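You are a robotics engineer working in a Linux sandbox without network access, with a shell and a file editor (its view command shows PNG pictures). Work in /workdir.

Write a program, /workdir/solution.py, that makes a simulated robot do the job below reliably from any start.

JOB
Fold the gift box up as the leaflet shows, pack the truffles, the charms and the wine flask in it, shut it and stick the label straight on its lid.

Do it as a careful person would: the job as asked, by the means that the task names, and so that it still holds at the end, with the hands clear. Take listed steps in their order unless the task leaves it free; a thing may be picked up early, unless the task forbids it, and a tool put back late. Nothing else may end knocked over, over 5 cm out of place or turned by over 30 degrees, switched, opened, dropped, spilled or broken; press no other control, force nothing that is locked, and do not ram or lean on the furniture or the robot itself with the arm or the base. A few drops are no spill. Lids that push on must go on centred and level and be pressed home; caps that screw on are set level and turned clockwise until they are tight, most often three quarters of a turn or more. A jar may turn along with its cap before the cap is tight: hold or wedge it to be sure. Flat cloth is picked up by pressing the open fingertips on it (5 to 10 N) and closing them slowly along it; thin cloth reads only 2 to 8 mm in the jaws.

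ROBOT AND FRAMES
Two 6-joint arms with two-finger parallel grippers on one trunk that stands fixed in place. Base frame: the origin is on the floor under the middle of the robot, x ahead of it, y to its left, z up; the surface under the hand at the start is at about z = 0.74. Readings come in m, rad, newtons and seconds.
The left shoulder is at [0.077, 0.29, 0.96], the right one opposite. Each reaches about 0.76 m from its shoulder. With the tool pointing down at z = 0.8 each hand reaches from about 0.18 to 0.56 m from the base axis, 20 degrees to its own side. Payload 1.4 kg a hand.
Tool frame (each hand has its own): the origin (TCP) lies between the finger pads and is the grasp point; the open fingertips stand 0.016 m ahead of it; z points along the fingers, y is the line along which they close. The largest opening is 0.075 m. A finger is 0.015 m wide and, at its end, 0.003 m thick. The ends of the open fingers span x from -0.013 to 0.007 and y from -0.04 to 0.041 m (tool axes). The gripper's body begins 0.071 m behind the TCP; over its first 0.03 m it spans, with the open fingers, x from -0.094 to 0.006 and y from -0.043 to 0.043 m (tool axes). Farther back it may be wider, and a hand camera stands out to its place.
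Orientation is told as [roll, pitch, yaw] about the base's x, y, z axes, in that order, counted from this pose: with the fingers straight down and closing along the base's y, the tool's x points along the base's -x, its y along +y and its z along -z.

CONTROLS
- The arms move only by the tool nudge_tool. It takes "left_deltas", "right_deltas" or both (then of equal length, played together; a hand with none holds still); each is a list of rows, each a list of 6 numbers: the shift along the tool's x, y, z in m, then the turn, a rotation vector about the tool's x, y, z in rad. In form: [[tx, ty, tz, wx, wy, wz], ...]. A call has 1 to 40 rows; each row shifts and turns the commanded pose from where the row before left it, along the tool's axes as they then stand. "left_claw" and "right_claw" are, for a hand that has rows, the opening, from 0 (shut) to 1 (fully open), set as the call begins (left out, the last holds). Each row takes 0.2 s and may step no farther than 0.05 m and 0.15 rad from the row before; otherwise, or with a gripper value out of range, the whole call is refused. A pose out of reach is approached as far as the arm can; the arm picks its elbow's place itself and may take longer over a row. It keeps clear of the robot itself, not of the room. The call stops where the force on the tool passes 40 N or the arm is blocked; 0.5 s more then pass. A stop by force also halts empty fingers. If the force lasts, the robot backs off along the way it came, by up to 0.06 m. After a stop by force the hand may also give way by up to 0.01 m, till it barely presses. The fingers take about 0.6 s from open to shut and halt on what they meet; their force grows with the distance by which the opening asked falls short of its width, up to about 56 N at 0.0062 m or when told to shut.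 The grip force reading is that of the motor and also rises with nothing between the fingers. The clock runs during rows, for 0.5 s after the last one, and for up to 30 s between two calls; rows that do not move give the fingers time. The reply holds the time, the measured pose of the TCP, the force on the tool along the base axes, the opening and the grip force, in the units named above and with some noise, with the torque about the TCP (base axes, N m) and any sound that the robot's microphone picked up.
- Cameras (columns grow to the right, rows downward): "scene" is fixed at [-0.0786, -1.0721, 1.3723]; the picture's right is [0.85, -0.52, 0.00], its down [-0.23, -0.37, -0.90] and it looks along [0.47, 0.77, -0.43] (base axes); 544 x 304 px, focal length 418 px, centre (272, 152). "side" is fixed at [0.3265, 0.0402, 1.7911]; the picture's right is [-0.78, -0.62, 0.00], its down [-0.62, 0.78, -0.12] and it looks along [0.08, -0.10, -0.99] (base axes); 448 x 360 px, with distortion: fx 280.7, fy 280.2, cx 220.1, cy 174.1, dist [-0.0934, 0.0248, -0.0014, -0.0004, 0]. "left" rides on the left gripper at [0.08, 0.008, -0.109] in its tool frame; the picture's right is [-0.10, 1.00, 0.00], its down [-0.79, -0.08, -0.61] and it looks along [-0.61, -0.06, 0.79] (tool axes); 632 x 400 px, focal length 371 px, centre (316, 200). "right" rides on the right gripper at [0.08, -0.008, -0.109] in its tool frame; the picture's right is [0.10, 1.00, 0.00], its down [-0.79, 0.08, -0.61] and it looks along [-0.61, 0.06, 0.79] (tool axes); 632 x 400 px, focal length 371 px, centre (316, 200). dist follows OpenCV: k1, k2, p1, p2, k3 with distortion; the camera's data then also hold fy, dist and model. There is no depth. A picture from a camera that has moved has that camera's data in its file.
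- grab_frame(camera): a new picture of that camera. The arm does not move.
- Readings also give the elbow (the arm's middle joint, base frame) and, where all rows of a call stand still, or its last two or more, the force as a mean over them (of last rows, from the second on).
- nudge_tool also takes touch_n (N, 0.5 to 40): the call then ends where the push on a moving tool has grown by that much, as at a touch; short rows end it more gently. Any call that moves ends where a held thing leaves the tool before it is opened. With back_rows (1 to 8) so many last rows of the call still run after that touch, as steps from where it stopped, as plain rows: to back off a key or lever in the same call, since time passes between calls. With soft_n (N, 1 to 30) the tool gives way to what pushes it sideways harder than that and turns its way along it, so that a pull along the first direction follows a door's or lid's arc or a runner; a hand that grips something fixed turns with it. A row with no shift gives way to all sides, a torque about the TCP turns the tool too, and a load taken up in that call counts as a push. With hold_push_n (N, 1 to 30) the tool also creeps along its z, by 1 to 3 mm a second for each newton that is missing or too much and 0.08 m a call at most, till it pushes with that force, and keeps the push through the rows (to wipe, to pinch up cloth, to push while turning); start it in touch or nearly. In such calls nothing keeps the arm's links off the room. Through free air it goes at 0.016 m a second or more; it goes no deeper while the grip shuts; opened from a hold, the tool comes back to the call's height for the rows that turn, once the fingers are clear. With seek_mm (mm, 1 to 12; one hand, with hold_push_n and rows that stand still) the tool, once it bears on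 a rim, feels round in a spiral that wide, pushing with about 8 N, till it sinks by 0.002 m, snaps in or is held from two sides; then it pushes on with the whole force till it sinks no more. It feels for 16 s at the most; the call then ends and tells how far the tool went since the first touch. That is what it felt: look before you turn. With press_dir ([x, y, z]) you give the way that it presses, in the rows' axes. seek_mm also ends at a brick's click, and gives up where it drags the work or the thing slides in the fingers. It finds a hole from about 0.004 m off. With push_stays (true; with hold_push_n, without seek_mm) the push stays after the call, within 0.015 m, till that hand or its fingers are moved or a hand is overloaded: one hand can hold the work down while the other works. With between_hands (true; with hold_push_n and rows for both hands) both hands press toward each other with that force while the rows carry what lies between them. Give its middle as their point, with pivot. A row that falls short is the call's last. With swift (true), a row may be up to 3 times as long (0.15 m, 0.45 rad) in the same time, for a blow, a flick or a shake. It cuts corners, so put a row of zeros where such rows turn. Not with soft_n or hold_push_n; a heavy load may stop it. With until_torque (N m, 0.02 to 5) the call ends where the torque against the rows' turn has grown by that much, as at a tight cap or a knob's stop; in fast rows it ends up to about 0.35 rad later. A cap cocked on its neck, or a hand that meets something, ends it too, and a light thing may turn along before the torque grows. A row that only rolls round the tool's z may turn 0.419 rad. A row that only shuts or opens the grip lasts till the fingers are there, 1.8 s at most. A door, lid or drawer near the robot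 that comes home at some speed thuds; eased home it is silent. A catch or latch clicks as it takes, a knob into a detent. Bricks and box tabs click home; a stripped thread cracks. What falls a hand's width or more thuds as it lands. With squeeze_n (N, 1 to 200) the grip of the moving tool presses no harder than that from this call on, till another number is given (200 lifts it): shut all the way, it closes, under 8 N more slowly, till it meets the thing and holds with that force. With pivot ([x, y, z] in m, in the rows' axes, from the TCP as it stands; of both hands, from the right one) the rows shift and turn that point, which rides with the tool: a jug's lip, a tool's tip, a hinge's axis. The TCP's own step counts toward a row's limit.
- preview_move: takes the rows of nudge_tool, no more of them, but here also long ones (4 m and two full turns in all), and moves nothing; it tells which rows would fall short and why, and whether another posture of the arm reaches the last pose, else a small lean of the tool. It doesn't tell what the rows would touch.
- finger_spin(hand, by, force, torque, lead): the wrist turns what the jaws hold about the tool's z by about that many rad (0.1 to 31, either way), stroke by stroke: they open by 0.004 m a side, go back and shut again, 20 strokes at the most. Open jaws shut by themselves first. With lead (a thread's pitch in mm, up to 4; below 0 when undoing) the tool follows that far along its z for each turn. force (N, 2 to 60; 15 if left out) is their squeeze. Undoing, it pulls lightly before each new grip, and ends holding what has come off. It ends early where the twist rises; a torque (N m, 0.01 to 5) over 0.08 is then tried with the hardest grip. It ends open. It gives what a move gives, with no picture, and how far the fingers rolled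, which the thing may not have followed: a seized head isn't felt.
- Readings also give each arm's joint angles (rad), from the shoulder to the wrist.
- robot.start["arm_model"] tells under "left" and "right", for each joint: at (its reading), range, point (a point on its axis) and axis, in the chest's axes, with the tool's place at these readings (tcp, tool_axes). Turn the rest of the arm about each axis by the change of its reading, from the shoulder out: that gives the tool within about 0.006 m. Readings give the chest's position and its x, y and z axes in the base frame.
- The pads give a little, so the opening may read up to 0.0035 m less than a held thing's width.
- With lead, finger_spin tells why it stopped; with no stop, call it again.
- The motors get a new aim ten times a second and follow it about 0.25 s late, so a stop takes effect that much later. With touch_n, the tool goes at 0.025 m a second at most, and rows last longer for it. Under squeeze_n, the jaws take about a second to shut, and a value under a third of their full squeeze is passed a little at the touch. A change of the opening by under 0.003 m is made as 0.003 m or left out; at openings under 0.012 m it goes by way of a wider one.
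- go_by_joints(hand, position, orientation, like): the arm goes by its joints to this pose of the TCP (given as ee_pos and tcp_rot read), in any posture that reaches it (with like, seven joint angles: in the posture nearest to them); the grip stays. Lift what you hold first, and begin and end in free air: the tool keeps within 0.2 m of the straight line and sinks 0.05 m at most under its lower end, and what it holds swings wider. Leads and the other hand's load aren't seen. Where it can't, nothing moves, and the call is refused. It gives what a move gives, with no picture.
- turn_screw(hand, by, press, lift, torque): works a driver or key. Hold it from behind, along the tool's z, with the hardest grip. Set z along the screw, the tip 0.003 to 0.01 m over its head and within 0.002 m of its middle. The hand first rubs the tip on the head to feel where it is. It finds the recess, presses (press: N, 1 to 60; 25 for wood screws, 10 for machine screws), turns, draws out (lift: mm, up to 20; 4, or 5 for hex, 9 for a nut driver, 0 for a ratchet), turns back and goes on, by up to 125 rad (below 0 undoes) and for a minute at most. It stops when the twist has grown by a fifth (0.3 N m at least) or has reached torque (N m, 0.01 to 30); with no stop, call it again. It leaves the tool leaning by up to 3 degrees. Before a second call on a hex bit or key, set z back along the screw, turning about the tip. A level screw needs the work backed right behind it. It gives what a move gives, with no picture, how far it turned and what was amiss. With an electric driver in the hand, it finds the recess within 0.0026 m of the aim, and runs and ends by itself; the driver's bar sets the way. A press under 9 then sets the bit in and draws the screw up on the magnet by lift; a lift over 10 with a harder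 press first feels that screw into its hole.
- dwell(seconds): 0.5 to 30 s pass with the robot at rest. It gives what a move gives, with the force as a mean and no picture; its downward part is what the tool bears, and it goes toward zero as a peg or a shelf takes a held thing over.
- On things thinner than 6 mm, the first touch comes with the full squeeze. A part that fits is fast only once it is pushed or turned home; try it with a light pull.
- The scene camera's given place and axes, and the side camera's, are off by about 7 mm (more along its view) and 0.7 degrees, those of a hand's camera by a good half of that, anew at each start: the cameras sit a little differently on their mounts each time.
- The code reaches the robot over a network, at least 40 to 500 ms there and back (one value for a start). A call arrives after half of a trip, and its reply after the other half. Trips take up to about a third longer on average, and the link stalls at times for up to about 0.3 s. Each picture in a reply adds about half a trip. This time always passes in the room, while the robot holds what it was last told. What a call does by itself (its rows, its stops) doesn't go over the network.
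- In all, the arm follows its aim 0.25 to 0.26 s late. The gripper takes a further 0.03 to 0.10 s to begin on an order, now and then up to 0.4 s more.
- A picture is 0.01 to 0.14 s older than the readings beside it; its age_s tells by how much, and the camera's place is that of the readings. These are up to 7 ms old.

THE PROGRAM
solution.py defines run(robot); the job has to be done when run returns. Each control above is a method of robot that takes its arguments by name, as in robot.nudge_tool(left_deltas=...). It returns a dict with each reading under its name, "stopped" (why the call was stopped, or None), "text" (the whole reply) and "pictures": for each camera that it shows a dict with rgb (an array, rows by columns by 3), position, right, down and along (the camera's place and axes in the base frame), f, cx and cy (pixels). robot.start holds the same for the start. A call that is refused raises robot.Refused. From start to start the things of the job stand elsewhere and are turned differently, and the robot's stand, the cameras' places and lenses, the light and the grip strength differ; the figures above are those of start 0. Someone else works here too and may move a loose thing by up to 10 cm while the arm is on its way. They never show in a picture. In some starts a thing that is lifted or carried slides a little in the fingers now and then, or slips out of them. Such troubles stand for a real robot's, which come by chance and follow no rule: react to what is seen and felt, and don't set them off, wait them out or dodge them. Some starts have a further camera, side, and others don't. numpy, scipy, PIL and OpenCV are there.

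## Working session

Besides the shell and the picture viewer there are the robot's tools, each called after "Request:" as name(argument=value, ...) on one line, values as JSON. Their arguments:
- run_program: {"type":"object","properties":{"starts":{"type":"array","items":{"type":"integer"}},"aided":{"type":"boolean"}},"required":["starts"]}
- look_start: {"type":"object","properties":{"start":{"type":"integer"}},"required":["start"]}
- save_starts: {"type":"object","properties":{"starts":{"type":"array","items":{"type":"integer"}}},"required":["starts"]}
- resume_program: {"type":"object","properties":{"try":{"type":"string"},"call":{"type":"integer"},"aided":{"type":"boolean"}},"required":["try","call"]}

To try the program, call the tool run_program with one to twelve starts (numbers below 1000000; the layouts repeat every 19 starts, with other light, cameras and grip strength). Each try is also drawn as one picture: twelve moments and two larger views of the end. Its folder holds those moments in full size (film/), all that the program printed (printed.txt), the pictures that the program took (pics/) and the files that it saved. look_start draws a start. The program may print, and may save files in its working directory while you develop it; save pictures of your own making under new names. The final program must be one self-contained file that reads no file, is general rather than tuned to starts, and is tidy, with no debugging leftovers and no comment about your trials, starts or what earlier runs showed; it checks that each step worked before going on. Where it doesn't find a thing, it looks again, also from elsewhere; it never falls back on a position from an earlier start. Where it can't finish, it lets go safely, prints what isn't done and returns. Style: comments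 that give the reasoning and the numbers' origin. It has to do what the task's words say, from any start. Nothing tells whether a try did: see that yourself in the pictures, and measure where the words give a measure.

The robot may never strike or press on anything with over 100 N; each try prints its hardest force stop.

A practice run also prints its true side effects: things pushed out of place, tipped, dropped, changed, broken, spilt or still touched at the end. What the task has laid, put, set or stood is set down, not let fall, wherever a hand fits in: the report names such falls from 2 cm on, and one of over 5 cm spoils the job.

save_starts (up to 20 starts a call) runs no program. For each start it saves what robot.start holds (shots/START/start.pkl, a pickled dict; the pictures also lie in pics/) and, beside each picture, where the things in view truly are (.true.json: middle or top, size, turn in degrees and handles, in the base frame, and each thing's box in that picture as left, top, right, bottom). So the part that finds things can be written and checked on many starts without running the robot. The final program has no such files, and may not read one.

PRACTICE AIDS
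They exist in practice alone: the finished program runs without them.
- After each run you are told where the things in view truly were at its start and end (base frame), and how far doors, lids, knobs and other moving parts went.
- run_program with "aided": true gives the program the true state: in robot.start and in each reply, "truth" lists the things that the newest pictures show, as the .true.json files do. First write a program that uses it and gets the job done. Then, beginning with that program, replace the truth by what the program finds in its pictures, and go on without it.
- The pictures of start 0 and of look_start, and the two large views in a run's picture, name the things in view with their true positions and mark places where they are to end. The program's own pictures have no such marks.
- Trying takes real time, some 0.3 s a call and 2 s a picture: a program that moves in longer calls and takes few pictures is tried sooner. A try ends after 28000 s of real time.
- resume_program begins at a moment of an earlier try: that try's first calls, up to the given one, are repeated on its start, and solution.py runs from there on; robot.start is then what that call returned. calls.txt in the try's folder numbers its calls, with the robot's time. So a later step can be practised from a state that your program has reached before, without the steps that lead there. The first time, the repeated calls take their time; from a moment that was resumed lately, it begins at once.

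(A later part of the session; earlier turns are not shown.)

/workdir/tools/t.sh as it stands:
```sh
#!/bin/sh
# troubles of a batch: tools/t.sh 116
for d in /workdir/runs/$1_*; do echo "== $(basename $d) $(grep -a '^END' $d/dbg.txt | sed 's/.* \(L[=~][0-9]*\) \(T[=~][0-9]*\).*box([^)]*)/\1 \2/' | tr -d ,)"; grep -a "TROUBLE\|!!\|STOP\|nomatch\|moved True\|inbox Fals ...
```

Request:
run_program(starts=[228,230,231,232,233,234,239,240,242,245], aided=true)

```text
start 228: the program ran to its end; ended at 871 s after 401 calls; force stops 1, the hardest at 41 N; side effects: none; picture: runs/131_start228/film.png
truly, at the start (base frame, m): gift box middle [0.431, -0.088, 0.741], turned -102.0 degrees; truffles middle [0.476, 0.268, 0.753], turned -105.0 degrees; gift box inside top [0.435, -0.089, 0.743], turned -102.0 degrees; charms middle [0.394, 0.29, 0.753], turned -105.0 degrees; wine flask middle [0.558, 0.246, 0.755], turned -15.0 degrees; label middle [0.502, -0.408, 0.815], turned -110.0 degrees; gift box right front ear middle [0.319, -0.182, 0.741], turned to -0.0 degrees (shut 90.0, open 0.0); gift box front wall middle [0.341, -0.069, 0.741], turned to 0.0 degrees (shut 90.0, open 0.0); gift box right outer wall middle [0.404, -0.214, 0.741], turned to -0.0 degrees (shut 90.0, open 0.0); gift box right wall top middle [0.396, -0.252, 0.741], turned to 0.0 degrees (shut 90.0, open 0.0); gift box left front ear middle [0.366, 0.043, 0.741], turned to -0.0 degrees (shut 90.0, open 0.0); gift box right inner wall middle [0.388, -0.29, 0.741], turned to 0.0 degrees (shut 90.0, open 0.0); gift box left inner wall middle [0.474, 0.114, 0.741], turned to 0.0 degrees (shut 90.0, open 0.0); gift box left wall top middle [0.466, 0.076, 0.741], turned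 to 0.0 degrees (shut 90.0, open 0.0); gift box right back ear middle [0.496, -0.219, 0.741], turned to 0.0 degrees (shut 90.0, open 0.0); gift box left outer wall middle [0.458, 0.038, 0.741], turned to -0.0 degrees (shut 90.0, open 0.0)
truly, at the end (base frame, m): gift box middle [0.34, 0.012, 0.741], turned -79.0 degrees; truffles middle [0.338, 0.018, 0.751], turned -79.0 degrees; gift box inside top [0.344, 0.013, 0.743], turned -79.0 degrees; charms middle [0.338, 0.014, 0.768], turned -79.0 degrees; wine flask middle [0.336, 0.019, 0.786], turned 9.0 degrees; label middle [0.34, -0.004, 0.812], turned -80.0 degrees; gift box left wall top middle [0.323, 0.101, 0.812], turned to 91.8 degrees (shut 90.0, open 0.0); gift tray middle [0.476, 0.268, 0.746], turned -105.0 degrees; gift box left outer wall middle [0.322, 0.104, 0.777], turned to 89.6 degrees (shut 90.0, open 0.0); gift box left back ear middle [0.353, 0.106, 0.775], turned to 89.5 degrees (shut 90.0, open 0.0); gift box left inner wall middle [0.324, 0.097, 0.777], turned to 87.6 degrees (shut 90.0, open 0.0); gift box left lid wing middle [0.327, 0.092, 0.784], turned to 92.4 degrees (shut 90.0, open 0.0); gift box left front ear middle [0.292, 0.095, 0.776], turned to 89.5 degrees (shut 90.0, open 0.0); gift box right wall top middle [0.357, -0.076, 0.812], turned to 92.8 degrees (shut 90.0, open 0.0); gift box right outer wall middle [0.358, -0.08, 0.777], turned to 89.6 degrees (shut 90.0, open 0.0); label feeder middle [0.542, -0.423, 0.777], turned -110.0 degrees
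truly, parts that move: gift box right front ear turns from 90 (shut) to 0 (open) degrees: -0 at the start, -29.7 to 144.3 on the way, 89.5 at the end; gift box front wall turns from 90 (shut) to 0 (open) degrees: 0 at the start, -43.2 to 147.7 on the way, 89.4 at the end; gift box right outer wall turns from 90 (shut) to 0 (open) degrees: -0 at the start, -4 to 90.4 on the way, 89.6 at the end; gift box right wall top turns from 90 (shut) to 0 (open) degrees: 0 at the start, -0.1 to 99.5 on the way, 92.8 at the end; gift box left front ear turns from 90 (shut) to 0 (open) degrees: -0 at the start, -29.7 to 147 on the way, 89.5 at the end; gift box right inner wall turns from 90 (shut) to 0 (open) degrees: 0 at the start, -0.1 to 107.5 on the way, 86.6 at the end; gift box left inner wall turns from 90 (shut) to 0 (open) degrees: 0 at the start, 0 to 108.7 on the way, 87.6 at the end; gift box left wall top turns from 90 (shut) to 0 (open) degrees: 0 at the start, 0 to 96.5 on the way, 91.8 at the end

start 230: the program ran to its end; ended at 936 s after 393 calls; force stops 0; side effects: none; picture: runs/131_start230/film.png
truly, at the start (base frame, m): gift box middle [0.384, 0.037, 0.741], turned -110.0 degrees; truffles middle [0.471, 0.39, 0.753], turned -82.0 degrees; gift box inside top [0.387, 0.036, 0.743], turned -110.0 degrees; charms middle [0.387, 0.378, 0.753], turned -82.0 degrees; wine flask middle [0.555, 0.403, 0.755], turned 8.0 degrees; label middle [0.399, -0.316, 0.815], turned -74.0 degrees; label feeder middle [0.441, -0.304, 0.777], turned -74.0 degrees; gift box left front ear middle [0.339, 0.177, 0.741], turned to -0.0 degrees (shut 90.0, open 0.0); gift box left inner wall middle [0.456, 0.23, 0.741], turned to 0.0 degrees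 (shut 90.0, open 0.0); gift box left wall top middle [0.442, 0.195, 0.741], turned to 0.0 degrees (shut 90.0, open 0.0); gift box left outer wall middle [0.429, 0.158, 0.741], turned to -0.0 degrees (shut 90.0, open 0.0); gift tray middle [0.471, 0.39, 0.746], turned -82.0 degrees; gift box front wall middle [0.298, 0.069, 0.741], turned to 0.0 degrees (shut 90.0, open 0.0); gift box right inner wall middle [0.312, -0.156, 0.741], turned to 0.0 degrees (shut 90.0, open 0.0); gift box left back ear middle [0.509, 0.114, 0.741], turned to 0.0 degrees (shut 90.0, open 0.0); gift box right wall top middle [0.325, -0.12, 0.741], turned to 0.0 degrees (shut 90.0, open 0.0)
truly, at the end (base frame, m): gift box middle [0.314, 0.003, 0.741], turned -85.0 degrees; truffles middle [0.315, 0.012, 0.751], turned -85.0 degrees; gift box inside top [0.318, 0.003, 0.743], turned -85.0 degrees; charms middle [0.311, 0.004, 0.768], turned -86.0 degrees; wine flask middle [0.31, 0.01, 0.786], turned 3.0 degrees; label middle [0.316, -0.015, 0.812], turned -85.0 degrees; label feeder middle [0.441, -0.304, 0.777], turned -74.0 degrees; gift box left wall top middle [0.305, 0.093, 0.812], turned to 91.4 degrees (shut 90.0, open 0.0); gift tray middle [0.471, 0.39, 0.746], turned -82.0 degrees; gift box right wall top middle [0.322, -0.087, 0.812], turned to 92.8 degrees (shut 90.0, open 0.0); gift box left outer wall middle [0.305, 0.096, 0.777], turned to 89.6 degrees (shut 90.0, open 0.0); gift box left back ear middle [0.336, 0.095, 0.775], turned to 89.5 degrees (shut 90.0, open 0.0); gift box left lid wing middle [0.308, 0.085, 0.784], turned to 89.2 degrees (shut 90.0, open 0.0); gift box left inner wall middle [0.306, 0.089, 0.777], turned to 88.0 degrees (shut 90.0, open 0.0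); gift box left front ear middle [0.274, 0.089, 0.776], turned to 89.5 degrees (shut 90.0, open 0.0); gift box right outer wall middle [0.323, -0.09, 0.777], turned to 89.6 degrees (shut 90.0, open 0.0)
truly, parts that move: gift box left front ear turns from 90 (shut) to 0 (open) degrees: -0 at the start, -29.9 to 145.4 on the way, 89.5 at the end; gift box left inner wall turns from 90 (shut) to 0 (open) degrees: 0 at the start, 0 to 112.2 on the way, 88 at the end; gift box left wall top turns from 90 (shut) to 0 (open) degrees: 0 at the start, 0 to 94.3 on the way, 91.4 at the end; gift box left outer wall turns from 90 (shut) to 0 (open) degrees: -0 at the start, -0.8 to 90.4 on the way, 89.6 at the end; gift box front wall turns from 90 (shut) to 0 (open) degrees: 0 at the start, -41.7 to 148.3 on the way, 89.4 at the end; gift box right inner wall turns from 90 (shut) to 0 (open) degrees: 0 at the start, -2.2 to 106.1 on the way, 86.6 at the end; gift box left back ear turns from 90 (shut) to 0 (open) degrees: 0 at the start, -0.2 to 123.5 on the way, 89.5 at the end; gift box right wall top turns from 90 (shut) to 0 (open) degrees: 0 at the start, -2.5 to 99.5 on the way, 92.8 at the end

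start 231: the program ran to its end; ended at 903 s after 409 calls; force stops 0; side effects: none; picture: runs/131_start231/film.png
truly, at the start (base frame, m): gift box middle [0.29, -0.083, 0.741], turned -113.0 degrees; truffles middle [0.336, 0.305, 0.753], turned 82.0 degrees; gift box inside top [0.293, -0.084, 0.743], turned -113.0 degrees; charms middle [0.42, 0.292, 0.753], turned 82.0 degrees; wine flask middle [0.252, 0.317, 0.755], turned 172.0 degrees; label middle [0.331, -0.458, 0.815], turned -71.0 degrees; gift box left inner wall middle [0.37, 0.107, 0.741], turned to 0.0 degrees (shut 90.0, open 0.0); gift box left wall top middle [0.355, 0.072, 0.741], turned to 0.0 degrees (shut 90.0, open 0.0); gift tray middle [0.336, 0.305, 0.746], turned 82.0 degrees; gift box left outer wall middle [0.34, 0.036, 0.741], turned to -0.0 degrees (shut 90.0, open 0.0); gift box back wall middle [0.375, -0.118, 0.741], turned to -0.0 degrees (shut 90.0, open 0.0); gift box left front ear middle [0.251, 0.059, 0.741], turned to -0.0 degrees (shut 90.0, open 0.0); gift box right back ear middle [0.328, -0.224, 0.741], turned to 0.0 degrees (shut 90.0, open 0.0); gift box right outer wall middle [0.239, -0.202, 0.741], turned to -0.0 degrees (shut 90.0, open 0.0); gift box front wall middle [0.205, -0.047, 0.741], turned to 0.0 degrees (shut 90.0, open 0.0); gift box left back ear middle [0.418, -0.012, 0.741], turned to 0.0 degrees (shut 90.0, open 0.0)
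truly, at the end (base frame, m): gift box middle [0.359, -0.005, 0.741], turned -69.0 degrees; truffles middle [0.353, 0.002, 0.751], turned 110.0 degrees; gift box inside top [0.362, -0.003, 0.743], turned -69.0 degrees; charms middle [0.356, -0.003, 0.768], turned 109.0 degrees; wine flask middle [0.363, -0.016, 0.786], turned -160.0 degrees; label middle [0.367, -0.024, 0.812], turned -70.0 degrees; gift tray middle [0.336, 0.305, 0.746], turned 82.0 degrees; label feeder middle [0.372, -0.444, 0.777], turned -71.0 degrees; gift box left wall top middle [0.327, 0.08, 0.812], turned to 92.6 degrees (shut 90.0, open 0.0); gift box right wall top middle [0.39, -0.089, 0.812], turned to 92.8 degrees (shut 90.0, open 0.0); gift box right front ear middle [0.361, -0.1, 0.776], turned to 89.5 degrees (shut 90.0, open 0.0); gift box left back ear middle [0.356, 0.091, 0.775], turned to 89.5 degrees (shut 90.0, open 0.0); gift box left outer wall middle [0.326, 0.083, 0.777], turned to 89.6 degrees (shut 90.0, open 0.0); gift box right outer wall middle [0.392, -0.092, 0.777], turned to 89.6 degrees (shut 90.0, open 0.0); gift box left inner wall middle [0.328, 0.076, 0.777], turned to 86.9 degrees (shut 90.0, open 0.0); gift box left lid wing middle [0.332, 0.072, 0.784], turned to 91.6 degrees (shut 90.0, open 0.0)
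truly, parts that move: gift box left inner wall turns from 90 (shut) to 0 (open) degrees: 0 at the start, 0 to 111 on the way, 86.9 at the end; gift box left wall top turns from 90 (shut) to 0 (open) degrees: 0 at the start, 0 to 98.1 on the way, 92.6 at the end; gift box left outer wall turns from 90 (shut) to 0 (open) degrees: -0 at the start, -0.7 to 90.4 on the way, 89.6 at the end; gift box back wall turns from 90 (shut) to 0 (open) degrees: -0 at the start, -0.1 to 138.9 on the way, 90.9 at the end; gift box left front ear turns from 90 (shut) to 0 (open) degrees: -0 at the start, -40.9 to 145.7 on the way, 89.5 at the end; gift box right back ear turns from 90 (shut) to 0 (open) degrees: 0 at the start, -0.5 to 146.9 on the way, 89.5 at the end; gift box right outer wall turns from 90 (shut) to 0 (open) degrees: -0 at the start, -4.2 to 90.4 on the way, 89.6 at the end; gift box front wall turns from 90 (shut) to 0 (open) degrees: 0 at the start, -42.8 to 150.3 on the way, 89.4 at the end

start 232: the program ran to its end; ended at 174 s after 94 calls; force stops 2, the hardest at 40 N; side effects: none; picture: runs/131_start232/film.png
truly, at the start (base frame, m): gift box middle [0.351, -0.128, 0.741], turned -65.0 degrees; truffles middle [0.426, 0.174, 0.753], turned -98.0 degrees; gift box inside top [0.355, -0.126, 0.743], turned -65.0 degrees; charms middle [0.342, 0.186, 0.753], turned -98.0 degrees; wine flask middle [0.51, 0.162, 0.755], turned -8.0 degrees; label middle [0.375, -0.527, 0.815], turned -105.0 degrees; gift box front wall middle [0.268, -0.167, 0.741], turned to 0.0 degrees (shut 90.0, open 0.0); gift box left inner wall middle [0.263, 0.059, 0.741], turned to 0.0 degrees (shut 90.0, open 0.0); gift box left wall top middle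 [0.28, 0.024, 0.741], turned to 0.0 degrees (shut 90.0, open 0.0); gift box right front ear middle [0.318, -0.271, 0.741], turned to -0.0 degrees (shut 90.0, open 0.0); gift box left back ear middle [0.384, 0.015, 0.741], turned to 0.0 degrees (shut 90.0, open 0.0); gift box left outer wall middle [0.296, -0.011, 0.741], turned to -0.0 degrees (shut 90.0, open 0.0); gift box left front ear middle [0.22, -0.062, 0.741], turned to -0.0 degrees (shut 90.0, open 0.0); gift tray middle [0.426, 0.174, 0.746], turned -98.0 degrees; gift box right outer wall middle [0.406, -0.245, 0.741], turned to -0.0 degrees (shut 90.0, open 0.0); gift box left lid wing middle [0.47, 0.048, 0.741], turned to 0.0 degrees (shut 90.0, open 0.0)
truly, at the end (base frame, m): gift box middle [0.364, -0.131, 0.742], turned -61.0 degrees; truffles middle [0.427, 0.177, 0.753], turned -97.0 degrees; gift box inside top [0.368, -0.129, 0.743], turned -61.0 degrees; charms middle [0.343, 0.188, 0.753], turned -97.0 degrees; wine flask middle [0.511, 0.166, 0.755], turned -7.0 degrees; label middle [0.375, -0.527, 0.815], turned -105.0 degrees; gift box left outer wall middle [0.302, -0.018, 0.742], turned to 0.1 degrees (shut 90.0, open 0.0); gift box right front ear middle [0.341, -0.276, 0.748], turned to 0.4 degrees (shut 90.0, open 0.0); gift box left back ear middle [0.388, 0.013, 0.742], turned to 0.4 degrees (shut 90.0, open 0.0); gift box front wall middle [0.284, -0.175, 0.748], turned to 11.0 degrees (shut 90.0, open 0.0); gift box back wall middle [0.445, -0.087, 0.742], turned to -0.1 degrees (shut 90.0, open 0.0); gift box left wall top middle [0.283, 0.016, 0.742], turned to -0.0 degrees (shut 90.0, open 0.0); gift box left front ear middle [0.23, -0.074, 0.748], turned to 0.2 degrees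 (shut 90.0, open 0.0); gift box left inner wall middle [0.264, 0.049, 0.742], turned to -0.0 degrees (shut 90.0, open 0.0); gift box right outer wall middle [0.426, -0.244, 0.742], turned to 0.1 degrees (shut 90.0, open 0.0); gift box left lid wing middle [0.471, 0.051, 0.742], turned to 0.2 degrees (shut 90.0, open 0.0)
truly, parts that move: gift box front wall turns from 90 (shut) to 0 (open) degrees: 0 at the start, 0 to 33.6 on the way, 11 at the end; gift box left inner wall turns from 90 (shut) to 0 (open) degrees: 0 at the start, -0.1 to 0 on the way, -0 at the end; gift box left wall top turns from 90 (shut) to 0 (open) degrees: 0 at the start, 0 to 0 on the way, -0 at the end; gift box right front ear turns from 90 (shut) to 0 (open) degrees: -0 at the start, -0 to 0.4 on the way, 0.4 at the end; gift box left back ear turns from 90 (shut) to 0 (open) degrees: 0 at the start, 0 to 0.4 on the way, 0.4 at the end; gift box left outer wall turns from 90 (shut) to 0 (open) degrees: -0 at the start, -0 to 0.2 on the way, 0.1 at the end; gift box left front ear turns from 90 (shut) to 0 (open) degrees: -0 at the start, -0 to 0.2 on the way, 0.2 at the end; gift box right outer wall turns from 90 (shut) to 0 (open) degrees: -0 at the start, -0 to 0.1 on the way, 0.1 at the end
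STOP raising the front and back walls raising the front wall: stopped in row 4 (left hand): the force on the tool passed its limit at 40 N (the readings are from after the stop); the commanded pose is now the measured one

start 233: the program ran to its end; ended at 825 s after 333 calls; force stops 1, the hardest at 41 N; side effects: none; picture: runs/131_start233/film.png
truly, at the start (base frame, m): gift box middle [0.393, -0.076, 0.741], turned -113.0 degrees; truffles middle [0.376, 0.262, 0.753], turned 86.0 degrees; gift box inside top [0.397, -0.078, 0.743], turned -113.0 degrees; charms middle [0.461, 0.255, 0.753], turned 86.0 degrees; wine flask middle [0.291, 0.268, 0.755], turned 176.0 degrees; label middle [0.37, -0.493, 0.815], turned -61.0 degrees; gift box front wall middle [0.308, -0.041, 0.741], turned to 0.0 degrees (shut 90.0, open 0.0); gift box right front ear middle [0.265, -0.148, 0.741], turned to -0.0 degrees (shut 90.0, open 0.0); gift box right outer wall middle [0.344, -0.195, 0.741], turned to -0.0 degrees (shut 90.0, open 0.0); gift box right wall top middle [0.329, -0.231, 0.741], turned to 0.0 degrees (shut 90.0, open 0.0); gift box back wall middle [0.478, -0.112, 0.741], turned to -0.0 degrees (shut 90.0, open 0.0); gift box right back ear middle [0.433, -0.217, 0.741], turned to 0.0 degrees (shut 90.0, open 0.0); gift box right inner wall middle [0.314, -0.267, 0.741], turned to 0.0 degrees (shut 90.0, open 0.0); gift box left front ear middle [0.354, 0.065, 0.741], turned to -0.0 degrees (shut 90.0, open 0.0); gift box left outer wall middle [0.443, 0.043, 0.741], turned to -0.0 degrees (shut 90.0, open 0.0); gift box left back ear middle [0.521, -0.005, 0.741], turned to 0.0 degrees (shut 90.0, open 0.0)
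truly, at the end (base frame, m): gift box middle [0.362, -0.03, 0.741], turned -62.0 degrees; truffles middle [0.363, -0.025, 0.751], turned 119.0 degrees; gift box inside top [0.366, -0.028, 0.743], turned -62.0 degrees; charms middle [0.364, -0.029, 0.768], turned 119.0 degrees; wine flask middle [0.375, -0.049, 0.786], turned -152.0 degrees; label middle [0.37, -0.493, 0.815], turned -61.0 degrees; gift box left lid wing middle [0.363, 0.094, 0.867], turned to -1.3 degrees (shut 90.0, open 0.0); label feeder middle [0.407, -0.472, 0.777], turned -61.0 degrees; gift tray middle [0.376, 0.262, 0.746], turned 86.0 degrees; gift box right front ear middle [0.377, -0.124, 0.776], turned to 89.5 degrees (shut 90.0, open 0.0); gift box right wall top middle [0.405, -0.109, 0.812], turned to 93.3 degrees (shut 90.0, open 0.0); gift box right outer wall middle [0.407, -0.112, 0.777], turned to 89.6 degrees (shut 90.0, open 0.0); gift box tuck flap middle [0.418, 0.001, 0.954], turned to -0.1 degrees (shut 90.0, open 0.0); gift box right lid wing middle [0.466, -0.096, 0.867], turned to -0.4 degrees (shut 90.0, open 0.0); gift box lid middle [0.415, -0.001, 0.867], turned to -1.5 degrees (shut 90.0, open 0.0); gift box left wall top middle [0.319, 0.05, 0.812], turned to 92.8 degrees (shut 90.0, open 0.0)
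truly, parts that move: gift box front wall turns from 90 (shut) to 0 (open) degrees: 0 at the start, -41 to 148.6 on the way, 89.9 at the end; gift box right front ear turns from 90 (shut) to 0 (open) degrees: -0 at the start, -33.8 to 144.3 on the way, 89.5 at the end; gift box right outer wall turns from 90 (shut) to 0 (open) degrees: -0 at the start, -4.3 to 90.3 on the way, 89.6 at the end; gift box right wall top turns from 90 (shut) to 0 (open) degrees: 0 at the start, 0 to 99.5 on the way, 93.3 at the end; gift box back wall turns from 90 (shut) to 0 (open) degrees: -0 at the start, -0.1 to 138.7 on the way, 89.1 at the end; gift box right back ear turns from 90 (shut) to 0 (open) degrees: 0 at the start, -0.2 to 143.2 on the way, 89.5 at the end; gift box right inner wall turns from 90 (shut) to 0 (open) degrees: 0 at the start, -0.1 to 110.2 on the way, 86.2 at the end; gift box left front ear turns from 90 (shut) to 0 (open) degrees: -0 at the start, -33.8 to 143.9 on the way, 89.5 at the end
STOP packing the goods packing the wine flask: it isn't found

start 234: the program ran to its end; ended at 938 s after 414 calls; force stops 0; side effects: none; picture: runs/131_start234/film.png
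truly, at the start (base frame, m): gift box middle [0.442, -0.017, 0.741], turned -120.0 degrees; truffles middle [0.465, 0.302, 0.753], turned -85.0 degrees; gift box inside top [0.446, -0.02, 0.743], turned -120.0 degrees; charms middle [0.38, 0.294, 0.753], turned -85.0 degrees; wine flask middle [0.55, 0.309, 0.755], turned 5.0 degrees; label middle [0.477, -0.393, 0.815], turned -118.0 degrees; gift box right front ear middle [0.306, -0.072, 0.741], turned to -0.0 degrees (shut 90.0, open 0.0); gift box right outer wall middle [0.378, -0.129, 0.741], turned to -0.0 degrees (shut 90.0, open 0.0); gift box right wall top middle [0.358, -0.163, 0.741], turned to 0.0 degrees (shut 90.0, open 0.0); gift box left front ear middle [0.421, 0.128, 0.741], turned to -0.0 degrees (shut 90.0, open 0.0); gift box right inner wall middle [0.339, -0.196, 0.741], turned to 0.0 degrees (shut 90.0, open 0.0); gift box front wall middle [0.363, 0.028, 0.741], turned to 0.0 degrees (shut 90.0, open 0.0); gift tray middle [0.465, 0.302, 0.746], turned -85.0 degrees; gift box right back ear middle [0.463, -0.163, 0.741], turned to 0.0 degrees (shut 90.0, open 0.0); gift box left outer wall middle [0.507, 0.094, 0.741], turned to -0.0 degrees (shut 90.0, open 0.0); gift box left wall top middle [0.526, 0.128, 0.741], turned to 0.0 degrees (shut 90.0, open 0.0)
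truly, at the end (base frame, m): gift box middle [0.347, 0.042, 0.741], turned -73.0 degrees; truffles middle [0.344, 0.048, 0.751], turned -73.0 degrees; gift box inside top [0.351, 0.044, 0.743], turned -73.0 degrees; wine flask middle [0.344, 0.043, 0.786], turned 16.0 degrees; label middle [0.353, 0.025, 0.812], turned -74.0 degrees; gift box left wall top middle [0.321, 0.129, 0.812], turned to 91.6 degrees (shut 90.0, open 0.0); gift tray middle [0.465, 0.302, 0.746], turned -85.0 degrees; gift box left back ear middle [0.35, 0.137, 0.775], turned to 89.5 degrees (shut 90.0, open 0.0); gift box left outer wall middle [0.32, 0.132, 0.777], turned to 89.6 degrees (shut 90.0, open 0.0); gift box left lid wing middle [0.325, 0.121, 0.784], turned to 91.0 degrees (shut 90.0, open 0.0); gift box left inner wall middle [0.322, 0.125, 0.777], turned to 87.8 degrees (shut 90.0, open 0.0); gift box left front ear middle [0.291, 0.12, 0.776], turned to 89.5 degrees (shut 90.0, open 0.0); label feeder middle [0.515, -0.413, 0.777], turned -118.0 degrees; gift box lid middle [0.347, 0.042, 0.81], turned to 91.5 degrees (shut 90.0, open 0.0); gift box right wall top middle [0.373, -0.044, 0.812], turned to 92.9 degrees (shut 90.0, open 0.0); gift box right front ear middle [0.343, -0.053, 0.776], turned to 89.5 degrees (shut 90.0, open 0.0)
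truly, parts that move: gift box right front ear turns from 90 (shut) to 0 (open) degrees: -0 at the start, -40.5 to 145 on the way, 89.5 at the end; gift box right outer wall turns from 90 (shut) to 0 (open) degrees: -0 at the start, -4 to 90.3 on the way, 89.6 at the end; gift box right wall top turns from 90 (shut) to 0 (open) degrees: 0 at the start, 0 to 99.1 on the way, 92.9 at the end; gift box left front ear turns from 90 (shut) to 0 (open) degrees: -0 at the start, -38.4 to 146.8 on the way, 89.5 at the end; gift box right inner wall turns from 90 (shut) to 0 (open) degrees: 0 at the start, 0 to 104 on the way, 86.5 at the end; gift box front wall turns from 90 (shut) to 0 (open) degrees: 0 at the start, -42.2 to 150.2 on the way, 89.4 at the end; gift box right back ear turns from 90 (shut) to 0 (open) degrees: 0 at the start, -0.6 to 144.1 on the way, 89.5 at the end; gift box left outer wall turns from 90 (shut) to 0 (open) degrees: -0 at the start, -0.7 to 90.4 on the way, 89.6 at the end

start 239: the program ran to its end; ended at 874 s after 394 calls; force stops 0; side effects: none; picture: runs/131_start239/film.png
truly, at the start (base frame, m): gift box middle [0.414, -0.035, 0.741], turned -122.0 degrees; truffles middle [0.423, 0.36, 0.753], turned -98.0 degrees; gift box inside top [0.418, -0.037, 0.743], turned -122.0 degrees; charms middle [0.339, 0.372, 0.753], turned -98.0 degrees; wine flask middle [0.507, 0.347, 0.755], turned -8.0 degrees; label middle [0.447, -0.317, 0.815], turned -121.0 degrees; label feeder middle [0.484, -0.339, 0.777], turned -121.0 degrees; gift box right inner wall middle [0.307, -0.21, 0.741], turned to 0.0 degrees (shut 90.0, open 0.0); gift box right wall top middle [0.327, -0.178, 0.741], turned to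 0.0 degrees (shut 90.0, open 0.0); gift box right back ear middle [0.431, -0.18, 0.741], turned to 0.0 degrees (shut 90.0, open 0.0); gift box right outer wall middle [0.347, -0.144, 0.741], turned to -0.0 degrees (shut 90.0, open 0.0); gift box right lid wing middle [0.513, -0.222, 0.741], turned to 0.0 degrees (shut 90.0, open 0.0); gift tray middle [0.423, 0.36, 0.746], turned -98.0 degrees; gift box right front ear middle [0.277, -0.085, 0.741], turned to -0.0 degrees (shut 90.0, open 0.0); gift box back wall middle [0.493, -0.083, 0.741], turned to -0.0 degrees (shut 90.0, open 0.0)
truly, at the end (base frame, m): gift box middle [0.337, -0.007, 0.741], turned -81.0 degrees; truffles middle [0.336, -0.001, 0.751], turned -82.0 degrees; gift box inside top [0.341, -0.007, 0.743], turned -81.0 degrees; charms middle [0.337, -0.005, 0.768], turned -81.0 degrees; wine flask middle [0.335, -0.005, 0.786], turned 8.0 degrees; label middle [0.339, -0.024, 0.812], turned -82.0 degrees; gift tray middle [0.423, 0.36, 0.746], turned -98.0 degrees; label feeder middle [0.484, -0.339, 0.777], turned -121.0 degrees; gift box left wall top middle [0.323, 0.082, 0.812], turned to 91.4 degrees (shut 90.0, open 0.0); gift box right wall top middle [0.35, -0.096, 0.812], turned to 93.0 degrees (shut 90.0, open 0.0); gift box left outer wall middle [0.323, 0.085, 0.777], turned to 89.6 degrees (shut 90.0, open 0.0); gift box right front ear middle [0.319, -0.101, 0.776], turned to 89.5 degrees (shut 90.0, open 0.0); gift box left back ear middle [0.354, 0.086, 0.775], turned to 89.5 degrees (shut 90.0, open 0.0); gift box right outer wall middle [0.351, -0.1, 0.777], turned to 89.6 degrees (shut 90.0, open 0.0); gift box left inner wall middle [0.324, 0.078, 0.777], turned to 88.0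 degrees (shut 90.0, open 0.0); gift box left lid wing middle [0.327, 0.073, 0.784], turned to 91.5 degrees (shut 90.0, open 0.0)
truly, parts that move: gift box right inner wall turns from 90 (shut) to 0 (open) degrees: 0 at the start, 0 to 107.2 on the way, 86.4 at the end; gift box right wall top turns from 90 (shut) to 0 (open) degrees: 0 at the start, 0 to 99.3 on the way, 93 at the end; gift box right back ear turns from 90 (shut) to 0 (open) degrees: 0 at the start, -0.3 to 144.3 on the way, 89.5 at the end; gift box right outer wall turns from 90 (shut) to 0 (open) degrees: -0 at the start, -4.1 to 90.3 on the way, 89.6 at the end; gift box right lid wing turns from 90 (shut) to 0 (open) degrees: 0 at the start, -1.4 to 164.5 on the way, 94.2 at the end; gift box right front ear turns from 90 (shut) to 0 (open) degrees: -0 at the start, -27.9 to 144.3 on the way, 89.5 at the end; gift box back wall turns from 90 (shut) to 0 (open) degrees: -0 at the start, -0.1 to 138.7 on the way, 91 at the end; gift box left front ear turns from 90 (shut) to 0 (open) degrees: -0 at the start, -27.9 to 145.4 on the way, 89.5 at the end

start 240: the program ran to its end; ended at 854 s after 398 calls; force stops 0; side effects: gb label is still touched; picture: runs/131_start240/film.png
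truly, at the start (base frame, m): gift box middle [0.28, -0.095, 0.741], turned -105.0 degrees; truffles middle [0.367, 0.269, 0.753], turned -90.0 degrees; gift box inside top [0.284, -0.096, 0.743], turned -105.0 degrees; charms middle [0.282, 0.27, 0.753], turned -90.0 degrees; wine flask middle [0.452, 0.269, 0.755], turned 0.0 degrees; label middle [0.372, -0.445, 0.815], turned -73.0 degrees; gift box back wall middle [0.369, -0.118, 0.741], turned to -0.0 degrees (shut 90.0, open 0.0); gift box left inner wall middle [0.332, 0.105, 0.741], turned to 0.0 degrees (shut 90.0, open 0.0); gift box left wall top middle [0.323, 0.068, 0.741], turned to 0.0 degrees (shut 90.0, open 0.0); gift box right back ear middle [0.338, -0.229, 0.741], turned to 0.0 degrees (shut 90.0, open 0.0); gift box right outer wall middle [0.247, -0.219, 0.741], turned to -0.0 degrees (shut 90.0, open 0.0); gift box left outer wall middle [0.313, 0.03, 0.741], turned to -0.0 degrees (shut 90.0, open 0.0); gift box front wall middle [0.191, -0.071, 0.741], turned to 0.0 degrees (shut 90.0, open 0.0); gift box left front ear middle [0.222, 0.04, 0.741], turned to -0.0 degrees (shut 90.0, open 0.0); gift box lid middle [0.456, -0.141, 0.741], turned to -0.0 degrees (shut 90.0, open 0.0); gift box left back ear middle [0.397, -0.006, 0.741], turned to 0.0 degrees (shut 90.0, open 0.0)
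truly, at the end (base frame, m): gift box middle [0.37, -0.004, 0.741], turned -71.0 degrees; truffles middle [0.369, 0.001, 0.751], turned -71.0 degrees; gift box inside top [0.373, -0.003, 0.743], turned -71.0 degrees; charms middle [0.372, -0.005, 0.768], turned -71.0 degrees; label middle [0.458, -0.149, 0.908], turned -167.0 degrees; gift box right wall top middle [0.4, -0.089, 0.812], turned to 92.9 degrees (shut 90.0, open 0.0); gift box right lid wing middle [0.399, -0.081, 0.784], turned to 91.0 degrees (shut 90.0, open 0.0); gift box right outer wall middle [0.401, -0.093, 0.777], turned to 89.6 degrees (shut 90.0, open 0.0); gift box right inner wall middle [0.398, -0.086, 0.777], turned to 86.6 degrees (shut 90.0, open 0.0); gift box right front ear middle [0.37, -0.1, 0.776], turned to 89.5 degrees (shut 90.0, open 0.0); gift tray middle [0.367, 0.269, 0.746], turned -90.0 degrees; gift box lid middle [0.37, -0.004, 0.81], turned to 91.4 degrees (shut 90.0, open 0.0); gift box tuck flap middle [0.319, -0.022, 0.776], turned to 88.2 degrees (shut 90.0, open 0.0); gift box back wall middle [0.422, 0.014, 0.777], turned to 90.9 degrees (shut 90.0, open 0.0); gift box front wall middle [0.316, -0.023, 0.777], turned to 89.3 degrees (shut 90.0, open 0.0); gift box left wall top middle [0.34, 0.081, 0.812], turned to 91.7 degrees (shut 90.0, open 0.0)
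truly, parts that move: gift box back wall turns from 90 (shut) to 0 (open) degrees: -0 at the start, -0.1 to 138.8 on the way, 90.9 at the end; gift box left inner wall turns from 90 (shut) to 0 (open) degrees: 0 at the start, 0 to 110 on the way, 87.7 at the end; gift box left wall top turns from 90 (shut) to 0 (open) degrees: 0 at the start, 0 to 98.1 on the way, 91.7 at the end; gift box right back ear turns from 90 (shut) to 0 (open) degrees: 0 at the start, -0.6 to 143.6 on the way, 89.5 at the end; gift box right outer wall turns from 90 (shut) to 0 (open) degrees: -0 at the start, -4 to 90.4 on the way, 89.6 at the end; gift box left outer wall turns from 90 (shut) to 0 (open) degrees: -0 at the start, -0.7 to 90.4 on the way, 89.6 at the end; gift box front wall turns from 90 (shut) to 0 (open) degrees: 0 at the start, -42 to 148.6 on the way, 89.3 at the end; gift box left front ear turns from 90 (shut) to 0 (open) degrees: -0 at the start, -33.7 to 146.1 on the way, 89.5 at the end
STOP sticking the label on it isn't seen on the lid

start 242: the program ran to its end; ended at 814 s after 346 calls; force stops 2, the hardest at 41 N; side effects: gift box front is still touched; picture: runs/131_start242/film.png
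truly, at the start (base frame, m): gift box middle [0.362, 0.0, 0.741], turned -74.0 degrees; truffles middle [0.394, 0.405, 0.753], turned -72.0 degrees; gift box inside top [0.366, 0.001, 0.743], turned -74.0 degrees; charms middle [0.313, 0.379, 0.753], turned -72.0 degrees; wine flask middle [0.475, 0.43, 0.755], turned 18.0 degrees; label middle [0.341, -0.348, 0.815], turned -60.0 degrees; gift box front wall middle [0.274, -0.024, 0.741], turned to 0.0 degrees (shut 90.0, open 0.0); gift box left inner wall middle [0.307, 0.199, 0.741], turned to 0.0 degrees (shut 90.0, open 0.0); gift box left wall top middle [0.317, 0.162, 0.741], turned to 0.0 degrees (shut 90.0, open 0.0); gift box right front ear middle [0.306, -0.135, 0.741], turned to -0.0 degrees (shut 90.0, open 0.0); gift box left front ear middle [0.244, 0.087, 0.741], turned to -0.0 degrees (shut 90.0, open 0.0); gift box left outer wall middle [0.327, 0.125, 0.741], turned to -0.0 degrees (shut 90.0, open 0.0); gift box left back ear middle [0.418, 0.135, 0.741], turned to 0.0 degrees (shut 90.0, open 0.0); gift box right outer wall middle [0.397, -0.124, 0.741], turned to -0.0 degrees (shut 90.0, open 0.0); gift tray middle [0.394, 0.405, 0.746], turned -72.0 degrees; gift box right wall top middle [0.407, -0.161, 0.741], turned to 0.0 degrees (shut 90.0, open 0.0)
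truly, at the end (base frame, m): gift box middle [0.356, -0.024, 0.741], turned -77.0 degrees; truffles middle [0.358, -0.019, 0.751], turned -77.0 degrees; gift box inside top [0.36, -0.023, 0.743], turned -77.0 degrees; charms middle [0.354, -0.024, 0.768], turned -77.0 degrees; wine flask middle [0.354, -0.023, 0.786], turned 12.0 degrees; label middle [0.341, -0.348, 0.815], turned -60.0 degrees; gift box right front ear middle [0.345, -0.118, 0.776], turned to 89.5 degrees (shut 90.0, open 0.0); gift box right wall top middle [0.376, -0.112, 0.812], turned to 92.9 degrees (shut 90.0, open 0.0); gift box right inner wall middle [0.375, -0.108, 0.777], turned to 86.5 degrees (shut 90.0, open 0.0); gift box front wall middle [0.301, -0.036, 0.777], turned to 90.0 degrees (shut 90.0, open 0.0); gift box right outer wall middle [0.377, -0.115, 0.777], turned to 89.6 degrees (shut 90.0, open 0.0); gift box right back ear middle [0.407, -0.105, 0.776], turned to 89.5 degrees (shut 90.0, open 0.0); gift box left wall top middle [0.336, 0.064, 0.812], turned to 92.3 degrees (shut 90.0, open 0.0); gift box left lid wing middle [0.401, 0.097, 0.865], turned to -4.6 degrees (shut 90.0, open 0.0); gift box right lid wing middle [0.421, -0.106, 0.871], turned to 62.1 degrees (shut 90.0, open 0.0); gift box back wall middle [0.411, -0.011, 0.777], turned to 89.8 degrees (shut 90.0, open 0.0)
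truly, parts that move: gift box front wall turns from 90 (shut) to 0 (open) degrees: 0 at the start, -54.7 to 146.1 on the way, 90 at the end; gift box left inner wall turns from 90 (shut) to 0 (open) degrees: 0 at the start, 0 to 110.9 on the way, 86.8 at the end; gift box left wall top turns from 90 (shut) to 0 (open) degrees: 0 at the start, 0 to 94.3 on the way, 92.3 at the end; gift box right front ear turns from 90 (shut) to 0 (open) degrees: -0 at the start, -21.7 to 144 on the way, 89.5 at the end; gift box left front ear turns from 90 (shut) to 0 (open) degrees: -0 at the start, -21.7 to 143.1 on the way, 89.5 at the end; gift box left outer wall turns from 90 (shut) to 0 (open) degrees: -0 at the start, -1 to 90.4 on the way, 89.6 at the end; gift box left back ear turns from 90 (shut) to 0 (open) degrees: 0 at the start, 0 to 133 on the way, 89.5 at the end; gift box right outer wall turns from 90 (shut) to 0 (open) degrees: -0 at the start, -4.3 to 90.4 on the way, 89.6 at the end
STOP shutting the box folding a wing: the crease has not stayed bent

start 245: the program ran to its end; ended at 864 s after 401 calls; force stops 0; side effects: none; picture: runs/131_start245/film.png
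truly, at the start (base frame, m): gift box middle [0.463, -0.119, 0.741], turned -99.0 degrees; truffles middle [0.468, 0.218, 0.753], turned -67.0 degrees; gift box inside top [0.467, -0.12, 0.743], turned -99.0 degrees; charms middle [0.39, 0.184, 0.753], turned -67.0 degrees; wine flask middle [0.547, 0.251, 0.755], turned 23.0 degrees; label middle [0.402, -0.514, 0.815], turned -127.0 degrees; gift box front wall middle [0.372, -0.105, 0.741], turned to 0.0 degrees (shut 90.0, open 0.0); gift box right front ear middle [0.355, -0.219, 0.741], turned to -0.0 degrees (shut 90.0, open 0.0); gift box left front ear middle [0.391, 0.009, 0.741], turned to -0.0 degrees (shut 90.0, open 0.0); gift box right outer wall middle [0.443, -0.247, 0.741], turned to -0.0 degrees (shut 90.0, open 0.0); gift box right wall top middle [0.437, -0.285, 0.741], turned to 0.0 degrees (shut 90.0, open 0.0); gift box left outer wall middle [0.483, 0.008, 0.741], turned to -0.0 degrees (shut 90.0, open 0.0); gift box right inner wall middle [0.431, -0.323, 0.741], turned to 0.0 degrees (shut 90.0, open 0.0); gift tray middle [0.468, 0.218, 0.746], turned -67.0 degrees; gift box back wall middle [0.554, -0.133, 0.741], turned to -0.0 degrees (shut 90.0, open 0.0); gift box left wall top middle [0.489, 0.047, 0.741], turned to 0.0 degrees (shut 90.0, open 0.0)
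truly, at the end (base frame, m): gift box middle [0.343, -0.018, 0.741], turned -77.0 degrees; truffles middle [0.342, -0.013, 0.751], turned -76.0 degrees; gift box inside top [0.347, -0.017, 0.743], turned -77.0 degrees; wine flask middle [0.343, -0.016, 0.786], turned 13.0 degrees; label middle [0.345, -0.039, 0.812], turned -77.0 degrees; gift box right wall top middle [0.364, -0.106, 0.812], turned to 93.0 degrees (shut 90.0, open 0.0); gift tray middle [0.463, 0.227, 0.746], turned -71.0 degrees; gift box right outer wall middle [0.365, -0.109, 0.777], turned to 89.6 degrees (shut 90.0, open 0.0); gift box right inner wall middle [0.363, -0.102, 0.777], turned to 86.5 degrees (shut 90.0, open 0.0); gift box right lid wing middle [0.364, -0.098, 0.784], turned to 89.6 degrees (shut 90.0, open 0.0); gift box right back ear middle [0.394, -0.099, 0.775], turned to 89.5 degrees (shut 90.0, open 0.0); gift box left wall top middle [0.322, 0.07, 0.812], turned to 91.2 degrees (shut 90.0, open 0.0); door lever middle [0.089, 0.472, 1.021], turned to -0.0 degrees (shut 0.0, open 40.0); gift box left back ear middle [0.352, 0.077, 0.775], turned to 89.5 degrees (shut 90.0, open 0.0); gift box left outer wall middle [0.321, 0.073, 0.777], turned to 89.6 degrees (shut 90.0, open 0.0); label feeder middle [0.436, -0.539, 0.777], turned -127.0 degrees
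truly, parts that move: gift box front wall turns from 90 (shut) to 0 (open) degrees: 0 at the start, -42.3 to 147.6 on the way, 89.4 at the end; gift box right front ear turns from 90 (shut) to 0 (open) degrees: -0 at the start, -28.9 to 147.7 on the way, 89.5 at the end; gift box left front ear turns from 90 (shut) to 0 (open) degrees: -0 at the start, -28.9 to 147 on the way, 89.5 at the end; gift box right outer wall turns from 90 (shut) to 0 (open) degrees: -0 at the start, -3.9 to 90.4 on the way, 89.6 at the end; gift box right wall top turns from 90 (shut) to 0 (open) degrees: 0 at the start, -0.1 to 99.4 on the way, 93 at the end; gift box left outer wall turns from 90 (shut) to 0 (open) degrees: -0 at the start, -0.7 to 90.4 on the way, 89.6 at the end; gift box right inner wall turns from 90 (shut) to 0 (open) degrees: 0 at the start, -0.1 to 100.4 on the way, 86.5 at the end; gift box back wall turns from 90 (shut) to 0 (open) degrees: -0 at the start, -0.1 to 138.8 on the way, 90.9 at the end
```

```bash
cd /workdir; tools/t.sh 131
```

```text
== 131_start228 L~92 T~88 c[-2 2 28 0 0] l[-3 -16 72 -1 2] t[-1 6 11 0 0] w[-3 8 46 -2 0]
   !! heard: click, click stopped in row 4 (left hand):  41 N 
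== 131_start230 L~91 T~88 c[-3 1 28 -1 0] l[0 -18 72 0 2] t[2 9 11 0 0] w[-3 7 46 -2 0]
   !! left hand : row 25 (row 25: the arm would meet the robot's body; short by 0.004 m and 0.0 rad)
== 131_start231 L~92 T~88 c[-2 3 28 -2 0] l[1 -21 72 -1 2] t[-3 9 11 -1 0] w[0 -12 46 -1 0]
== 131_start232 
116 c33 lift_front  TROUBLE the jaws have missed it | box(364 -131 y28 t0)
   !! stopped in row 2 (left hand):  40 N 
148 c63 lift_front  TROUBLE stopped in row 2 (left hand):  40 N 
   FF c89 lift_front L [ 0  2 30]
   FF c90 lift_front L [ 0  3 30]
   !! stopped in row 4 (left hand):  40 N 
169 c82 lift_front  TROUBLE stopped in row 4 (left hand):  40 N 
STOP raising the front and back walls raising the front wall: stopped in row 4 (left hand):  40 N 
== 131_start233 
   !! heard: click, click stopped in row 2 (right hand):  41 N 
     inbox False v74 0
692 c273 pack_item wine flask  TROUBLE it isn't in the box | box(362 -30 y28 t0)
733 c294 pack_item wine flask  TROUBLE it isn't found | box(362 -30 y28 t0)
778 c307 pack_item wine flask  TROUBLE it isn't found | box(362 -30 y28 t0)
824 c320 pack_item wine flask  TROUBLE it isn't found | box(362 -30 y28 t0)
STOP packing the goods packing the wine flask: it isn't found
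== 131_start234 L=92 T~88 c[4 2 28 1 0] l[1 -18 72 -1 2] t[-1 7 11 0 0] w[-3 2 46 -1 0]
== 131_start239 L~91 T~88 c[0 2 28 0 0] l[-1 -17 72 -1 2] t[0 6 11 -1 0] w[-2 2 46 -1 0]
== 131_start240 
   !! stopped in row 13 (left hand): the held thing left the tool
STOP sticking the label on it isn't seen on the lid
== 131_start242 
   !! stopped in row 4 (left hand):  41 N 
   !! heard: click, click stopped in row 5 (left hand):  41 N 
748 c313 fold_wing L TROUBLE the crease has not stayed bent | box(354 -23 y14 t0)
777 c324 fold_wing L TROUBLE the crease has not stayed bent | box(356 -24 y13 t0)
806 c335 fold_wing L TROUBLE the crease has not stayed bent | box(356 -24 y13 t0)
STOP shutting the box folding a wing: the crease has not stayed bent
== 131_start245 L~92 T~88 c[3 -1 28 1 0] l[-3 -21 72 0 2] t[0 5 11 1 0] w[0 2 46 0 0]
```

```bash
cd /workdir; sed -n '/SAVED s6/,$p' runs/131_start242/dbg.txt | cut -c1-230; echo; sed -n '/SAVED s7/,$p' runs/131_start240/dbg.txt | sed 's/|.*box(/| box(/' | cut -c1-200; echo; sed -n '/SAVED s1/,$p' runs/131_start232/dbg.txt | cut -c1-160; grep -a "cal" runs/131_start232/dbg.txt | head -1; cat tools/off.py
```

```text
SAVED s6 call 285 t=655
    look L v73 q1.00  e(3.4 -11.9 y0.6) li+3 lt-3 rt-3 ri+4 sh [-2.5  2.8  0.2]
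680 c292 carry L   | B=89 F=89 lbe=90 lfe=90 li=87 lo=90 lt=93 rbe~90 rfe~90 ri~86 ro~90 rt~93 box(351 -22 y15 t0)
    settle off 2.7
    look R v75 q0.98  e(4.4 -8.8 y1.0) li+3 lt-3 rt-3 ri+4 sh [ 0.7 -0.1  0.8]
    settle off 2.7
    look R v77 q0.97  e(3.7 -10.3 y0.9) li+3 lt-4 rt-3 ri+4 L+16 rw+29 sh [ 0.7  2.3 -2.3]
707 c297 fold_wing R | B~88 F~89 L~-27 lbe~90 lfe~90 li~87 lo~90 lt~94 rbe~90 rfe~90 ri~86 ro~90 rt~93 rw~62 box(352 -22 y15 t0)
    look L v79 q0.97  e(4.0 -9.9 y0.8) li+3 lt-3 rt-3 ri+4 L+14 sh [-3.3  3.4 -0.4]
    look L v81 q0.91  e(3.9 -9.6 y0.5) li+3 rt-3 ri+4 lw+94 sh [-0.6  2.8 -0.7]
748 c313 fold_wing L TROUBLE the crease has not stayed bent | B~89 F~90 L~-12 lbe~90 lfe~90 li~87 lo~90 lt~92 rbe~90 rfe~90 ri~86 ro~90 rt~93 rw~62 box(354 -23 y14 t0)
    look L v83 q0.95  e(4.1 -10.8 y0.6) li+3 rt-3 ri+4 sh [-2.2  4.7  1.1]
    settle off 2.9
    look L v85 q0.91  e(3.7 -8.9 y0.4) li+3 rt-3 ri+4 lw+96 sh [-0.4  2.8  0.5]
777 c324 fold_wing L TROUBLE the crease has not stayed bent | B~90 F~90 L~-12 lbe~90 lfe~90 li~87 lo~90 lt~92 lw~-2 rbe~90 rfe~90 ri~86 ro~90 rt~93 rw~62 box(356 -24 y13 t0)
    look L v87 q0.96  e(3.6 -10.7 y0.2) li+3 rt-3 ri+4 B-3 L+4 sh [-2.4  4.6  1.2]
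    settle off 2.8
    look L v89 q0.90  e(4.1 -9.2 y0.3) li+3 rt-3 ri+4 B-3 lw+97 L+3 sh [-0.2  3.2  0.3]
806 c335 fold_wing L TROUBLE the crease has not stayed bent | B~90 F~90 L~-12 lbe~90 lfe~90 li~87 lo~90 lt~92 lw~-5 rbe~90 rfe~90 ri~86 ro~90 rt~93 rw~62 box(356 -24 y13 t0)
    look L v91 q0.96  e(4.2 -9.9 y0.0) li+3 rt-3 ri+4 B-3 L+4 sh [-2.5  4.4  1.3]
STOP shutting the box folding a wing: the crease has not stayed bent

SAVED s7 call 366 t=783
    look R v93 q1.00  e(-1.7 -0.7 y-0.2) ri+4 rt-3 sh [-2.5 -2.6  0.8]
    settle off 2.7
    label v96 label e(-0.4 -0.7 y-0.0) sh [ 0.5 -0.1 -0.5]
819 c373 peel_label  | box(371 -4 y20 t0)
    settle off 2.6
    settle off 3.8
     aimed [ 2.6  0.8 -0.8] v99 0
839 c386 lay_label  | box(370 -4 y19 t0)
    look R v100 q0.85  e(-1.7 -1.5 y0.3) ri+3 rt-3 sh [-2.1 -1.6  1.7]
    look R v102 q0.88  e(-1.7 -1.7 y0.4) ri+3 rt-3 sh [-2.8 -0.7  2.6]
    look R v104 q0.86  e(-1.8 -1.8 y0.4) ri+3 rt-3 sh [-1.8 -0.5  4.4]
STOP sticking the label on it isn't seen on the lid

SAVED s1 call 33 t=68
    look R v20 q1.00  e(-0.5 0.8 y0.5)  sh [-0.4 -1.0  1.1]
85 c37 make_room R | b=30 box(364 -130 y27 t0)
    look R v22 q1.00  e(-0.8 0.3 y0.6)  sh [-0.5 -0.2  1.1]
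91 c46 make_room R |  box(364 -130 y27 t0)
116 c33 lift_front  TROUBLE the jaws have missed it |  box(364 -131 y28 t0)
    look R v24 q1.00  e(-0.8 -0.2 y-0.2)  sh [-0.6 -0.2  0.6]
126 c67 make_room R |  box(364 -131 y28 t0)
   !! stopped in row 2 (left hand): the force on the tool passed its limit at 40 N (the readings are from after the stop); the commanded pose is now the measure
148 c63 lift_front  TROUBLE stopped in row 2 (left hand): the force on the tool passed its limit at 40 N (the readings are from after the stop); the commanded p
    settle off 7.9
    look R v26 q1.00  e(-1.0 0.2 y0.5)  sh [-1.3 -0.2 -0.5]
158 c86 make_room R | F~16 box(366 -131 y28 t0)
   FF c89 lift_front L [ 0  2 30]
   FF c90 lift_front L [ 0  3 30]
   !! stopped in row 4 (left hand): the force on the tool passed its limit at 40 N (the readings are from after the stop); the commanded pose is now the measure
169 c82 lift_front  TROUBLE stopped in row 4 (left hand): the force on the tool passed its limit at 40 N (the readings are from after the stop); the commanded p
STOP raising the front and back walls raising the front wall: stopped in row 4 (left hand): the force on the tool passed its limit at 40 N (the readings are fro
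54 cal t box e(-0.5 1.2 y0.4) [-0.2  0.9  4.4 -2.8  0.1  1.5] [ 1.2 -0.7 -0.6  4.7  2.1 -2.1] w1.4
"""offline access to saved views: from off import *"""
import sys,os,glob,json,time
os.makedirs('/tmp/fake',exist_ok=True);os.chdir('/tmp/fake')
exec(''.join(open(f).read() for f in sorted(glob.glob('/workdir/src/[a-x]_*.py'))));os.chdir('/workdir')
def load(run,n):
    d=undump(glob.glob(f'/workdir/runs/{run}*')[0]+'/view%03d.pkl'%n,globals());C=globals().get('Job',Worker)
    class O(C):
        tang=Hooks.tang;ttext=Hooks.ttext
    g=O.__new__(O);g.__dict__.update(d['state']);g.pic=dict(d['pic'],rgb=cv2.imdecode(d['pic']['rgb'],1));g.side=d['side'];g.tag=d['tag'];return g
def overlay(v,things,text='',sc=.6,reach=3):
    im=np.clip(v.rgb,0,255).astype('u1')[...,::-1].copy();im[v.hidden>0]//=2;im=cv2.resize(im,None,fx=sc,fy=sc,interpolation=cv2.INTER_AREA if sc<1 else cv2.INTER_CUBIC)
    for t in things:
        _,P,n,e,ok=t.edges(v,reach)
        for u,o in zip(((v.project(P)+.5)*sc).astype(int),ok):
            if 0<=u[0]<im.shape[1] and 0<=u[1]<im.shape[0]: im[u[1]:u[1]+2,u[0]:u[0]+2]=(0,255,0) if o else(255,255,0)
    cv2.putText(im,text,(3,14),0,.45,(0,0,0),3);cv2.putText(im,text,(3,14),0,.45,(0,255,255),1);return im
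def sheet(ims,cols=4,out='/workdir/v/a.png'):
    h=max(i.shape[0] for i in ims);w=max(i.shape[1] for i in ims);ims=[np.pad(i,((0,h-i.shape[0]),(0,w-i.shape[1]),(0,0))) for i in ims];ims+=[ims[0]*0]*(-len(ims)%cols)
    cv2.imwrite(out,np.vstack([np.hstack(ims[i:i+cols]) for i in range(0,len(ims),cols)]))
def st(f):
    g=Job.__new__(Job);g.__dict__.update(undump(glob.glob('/workdir/runs/'+f+'.pkl')[0],globals()));g.truth=getattr(g,'truth',{});return g
```

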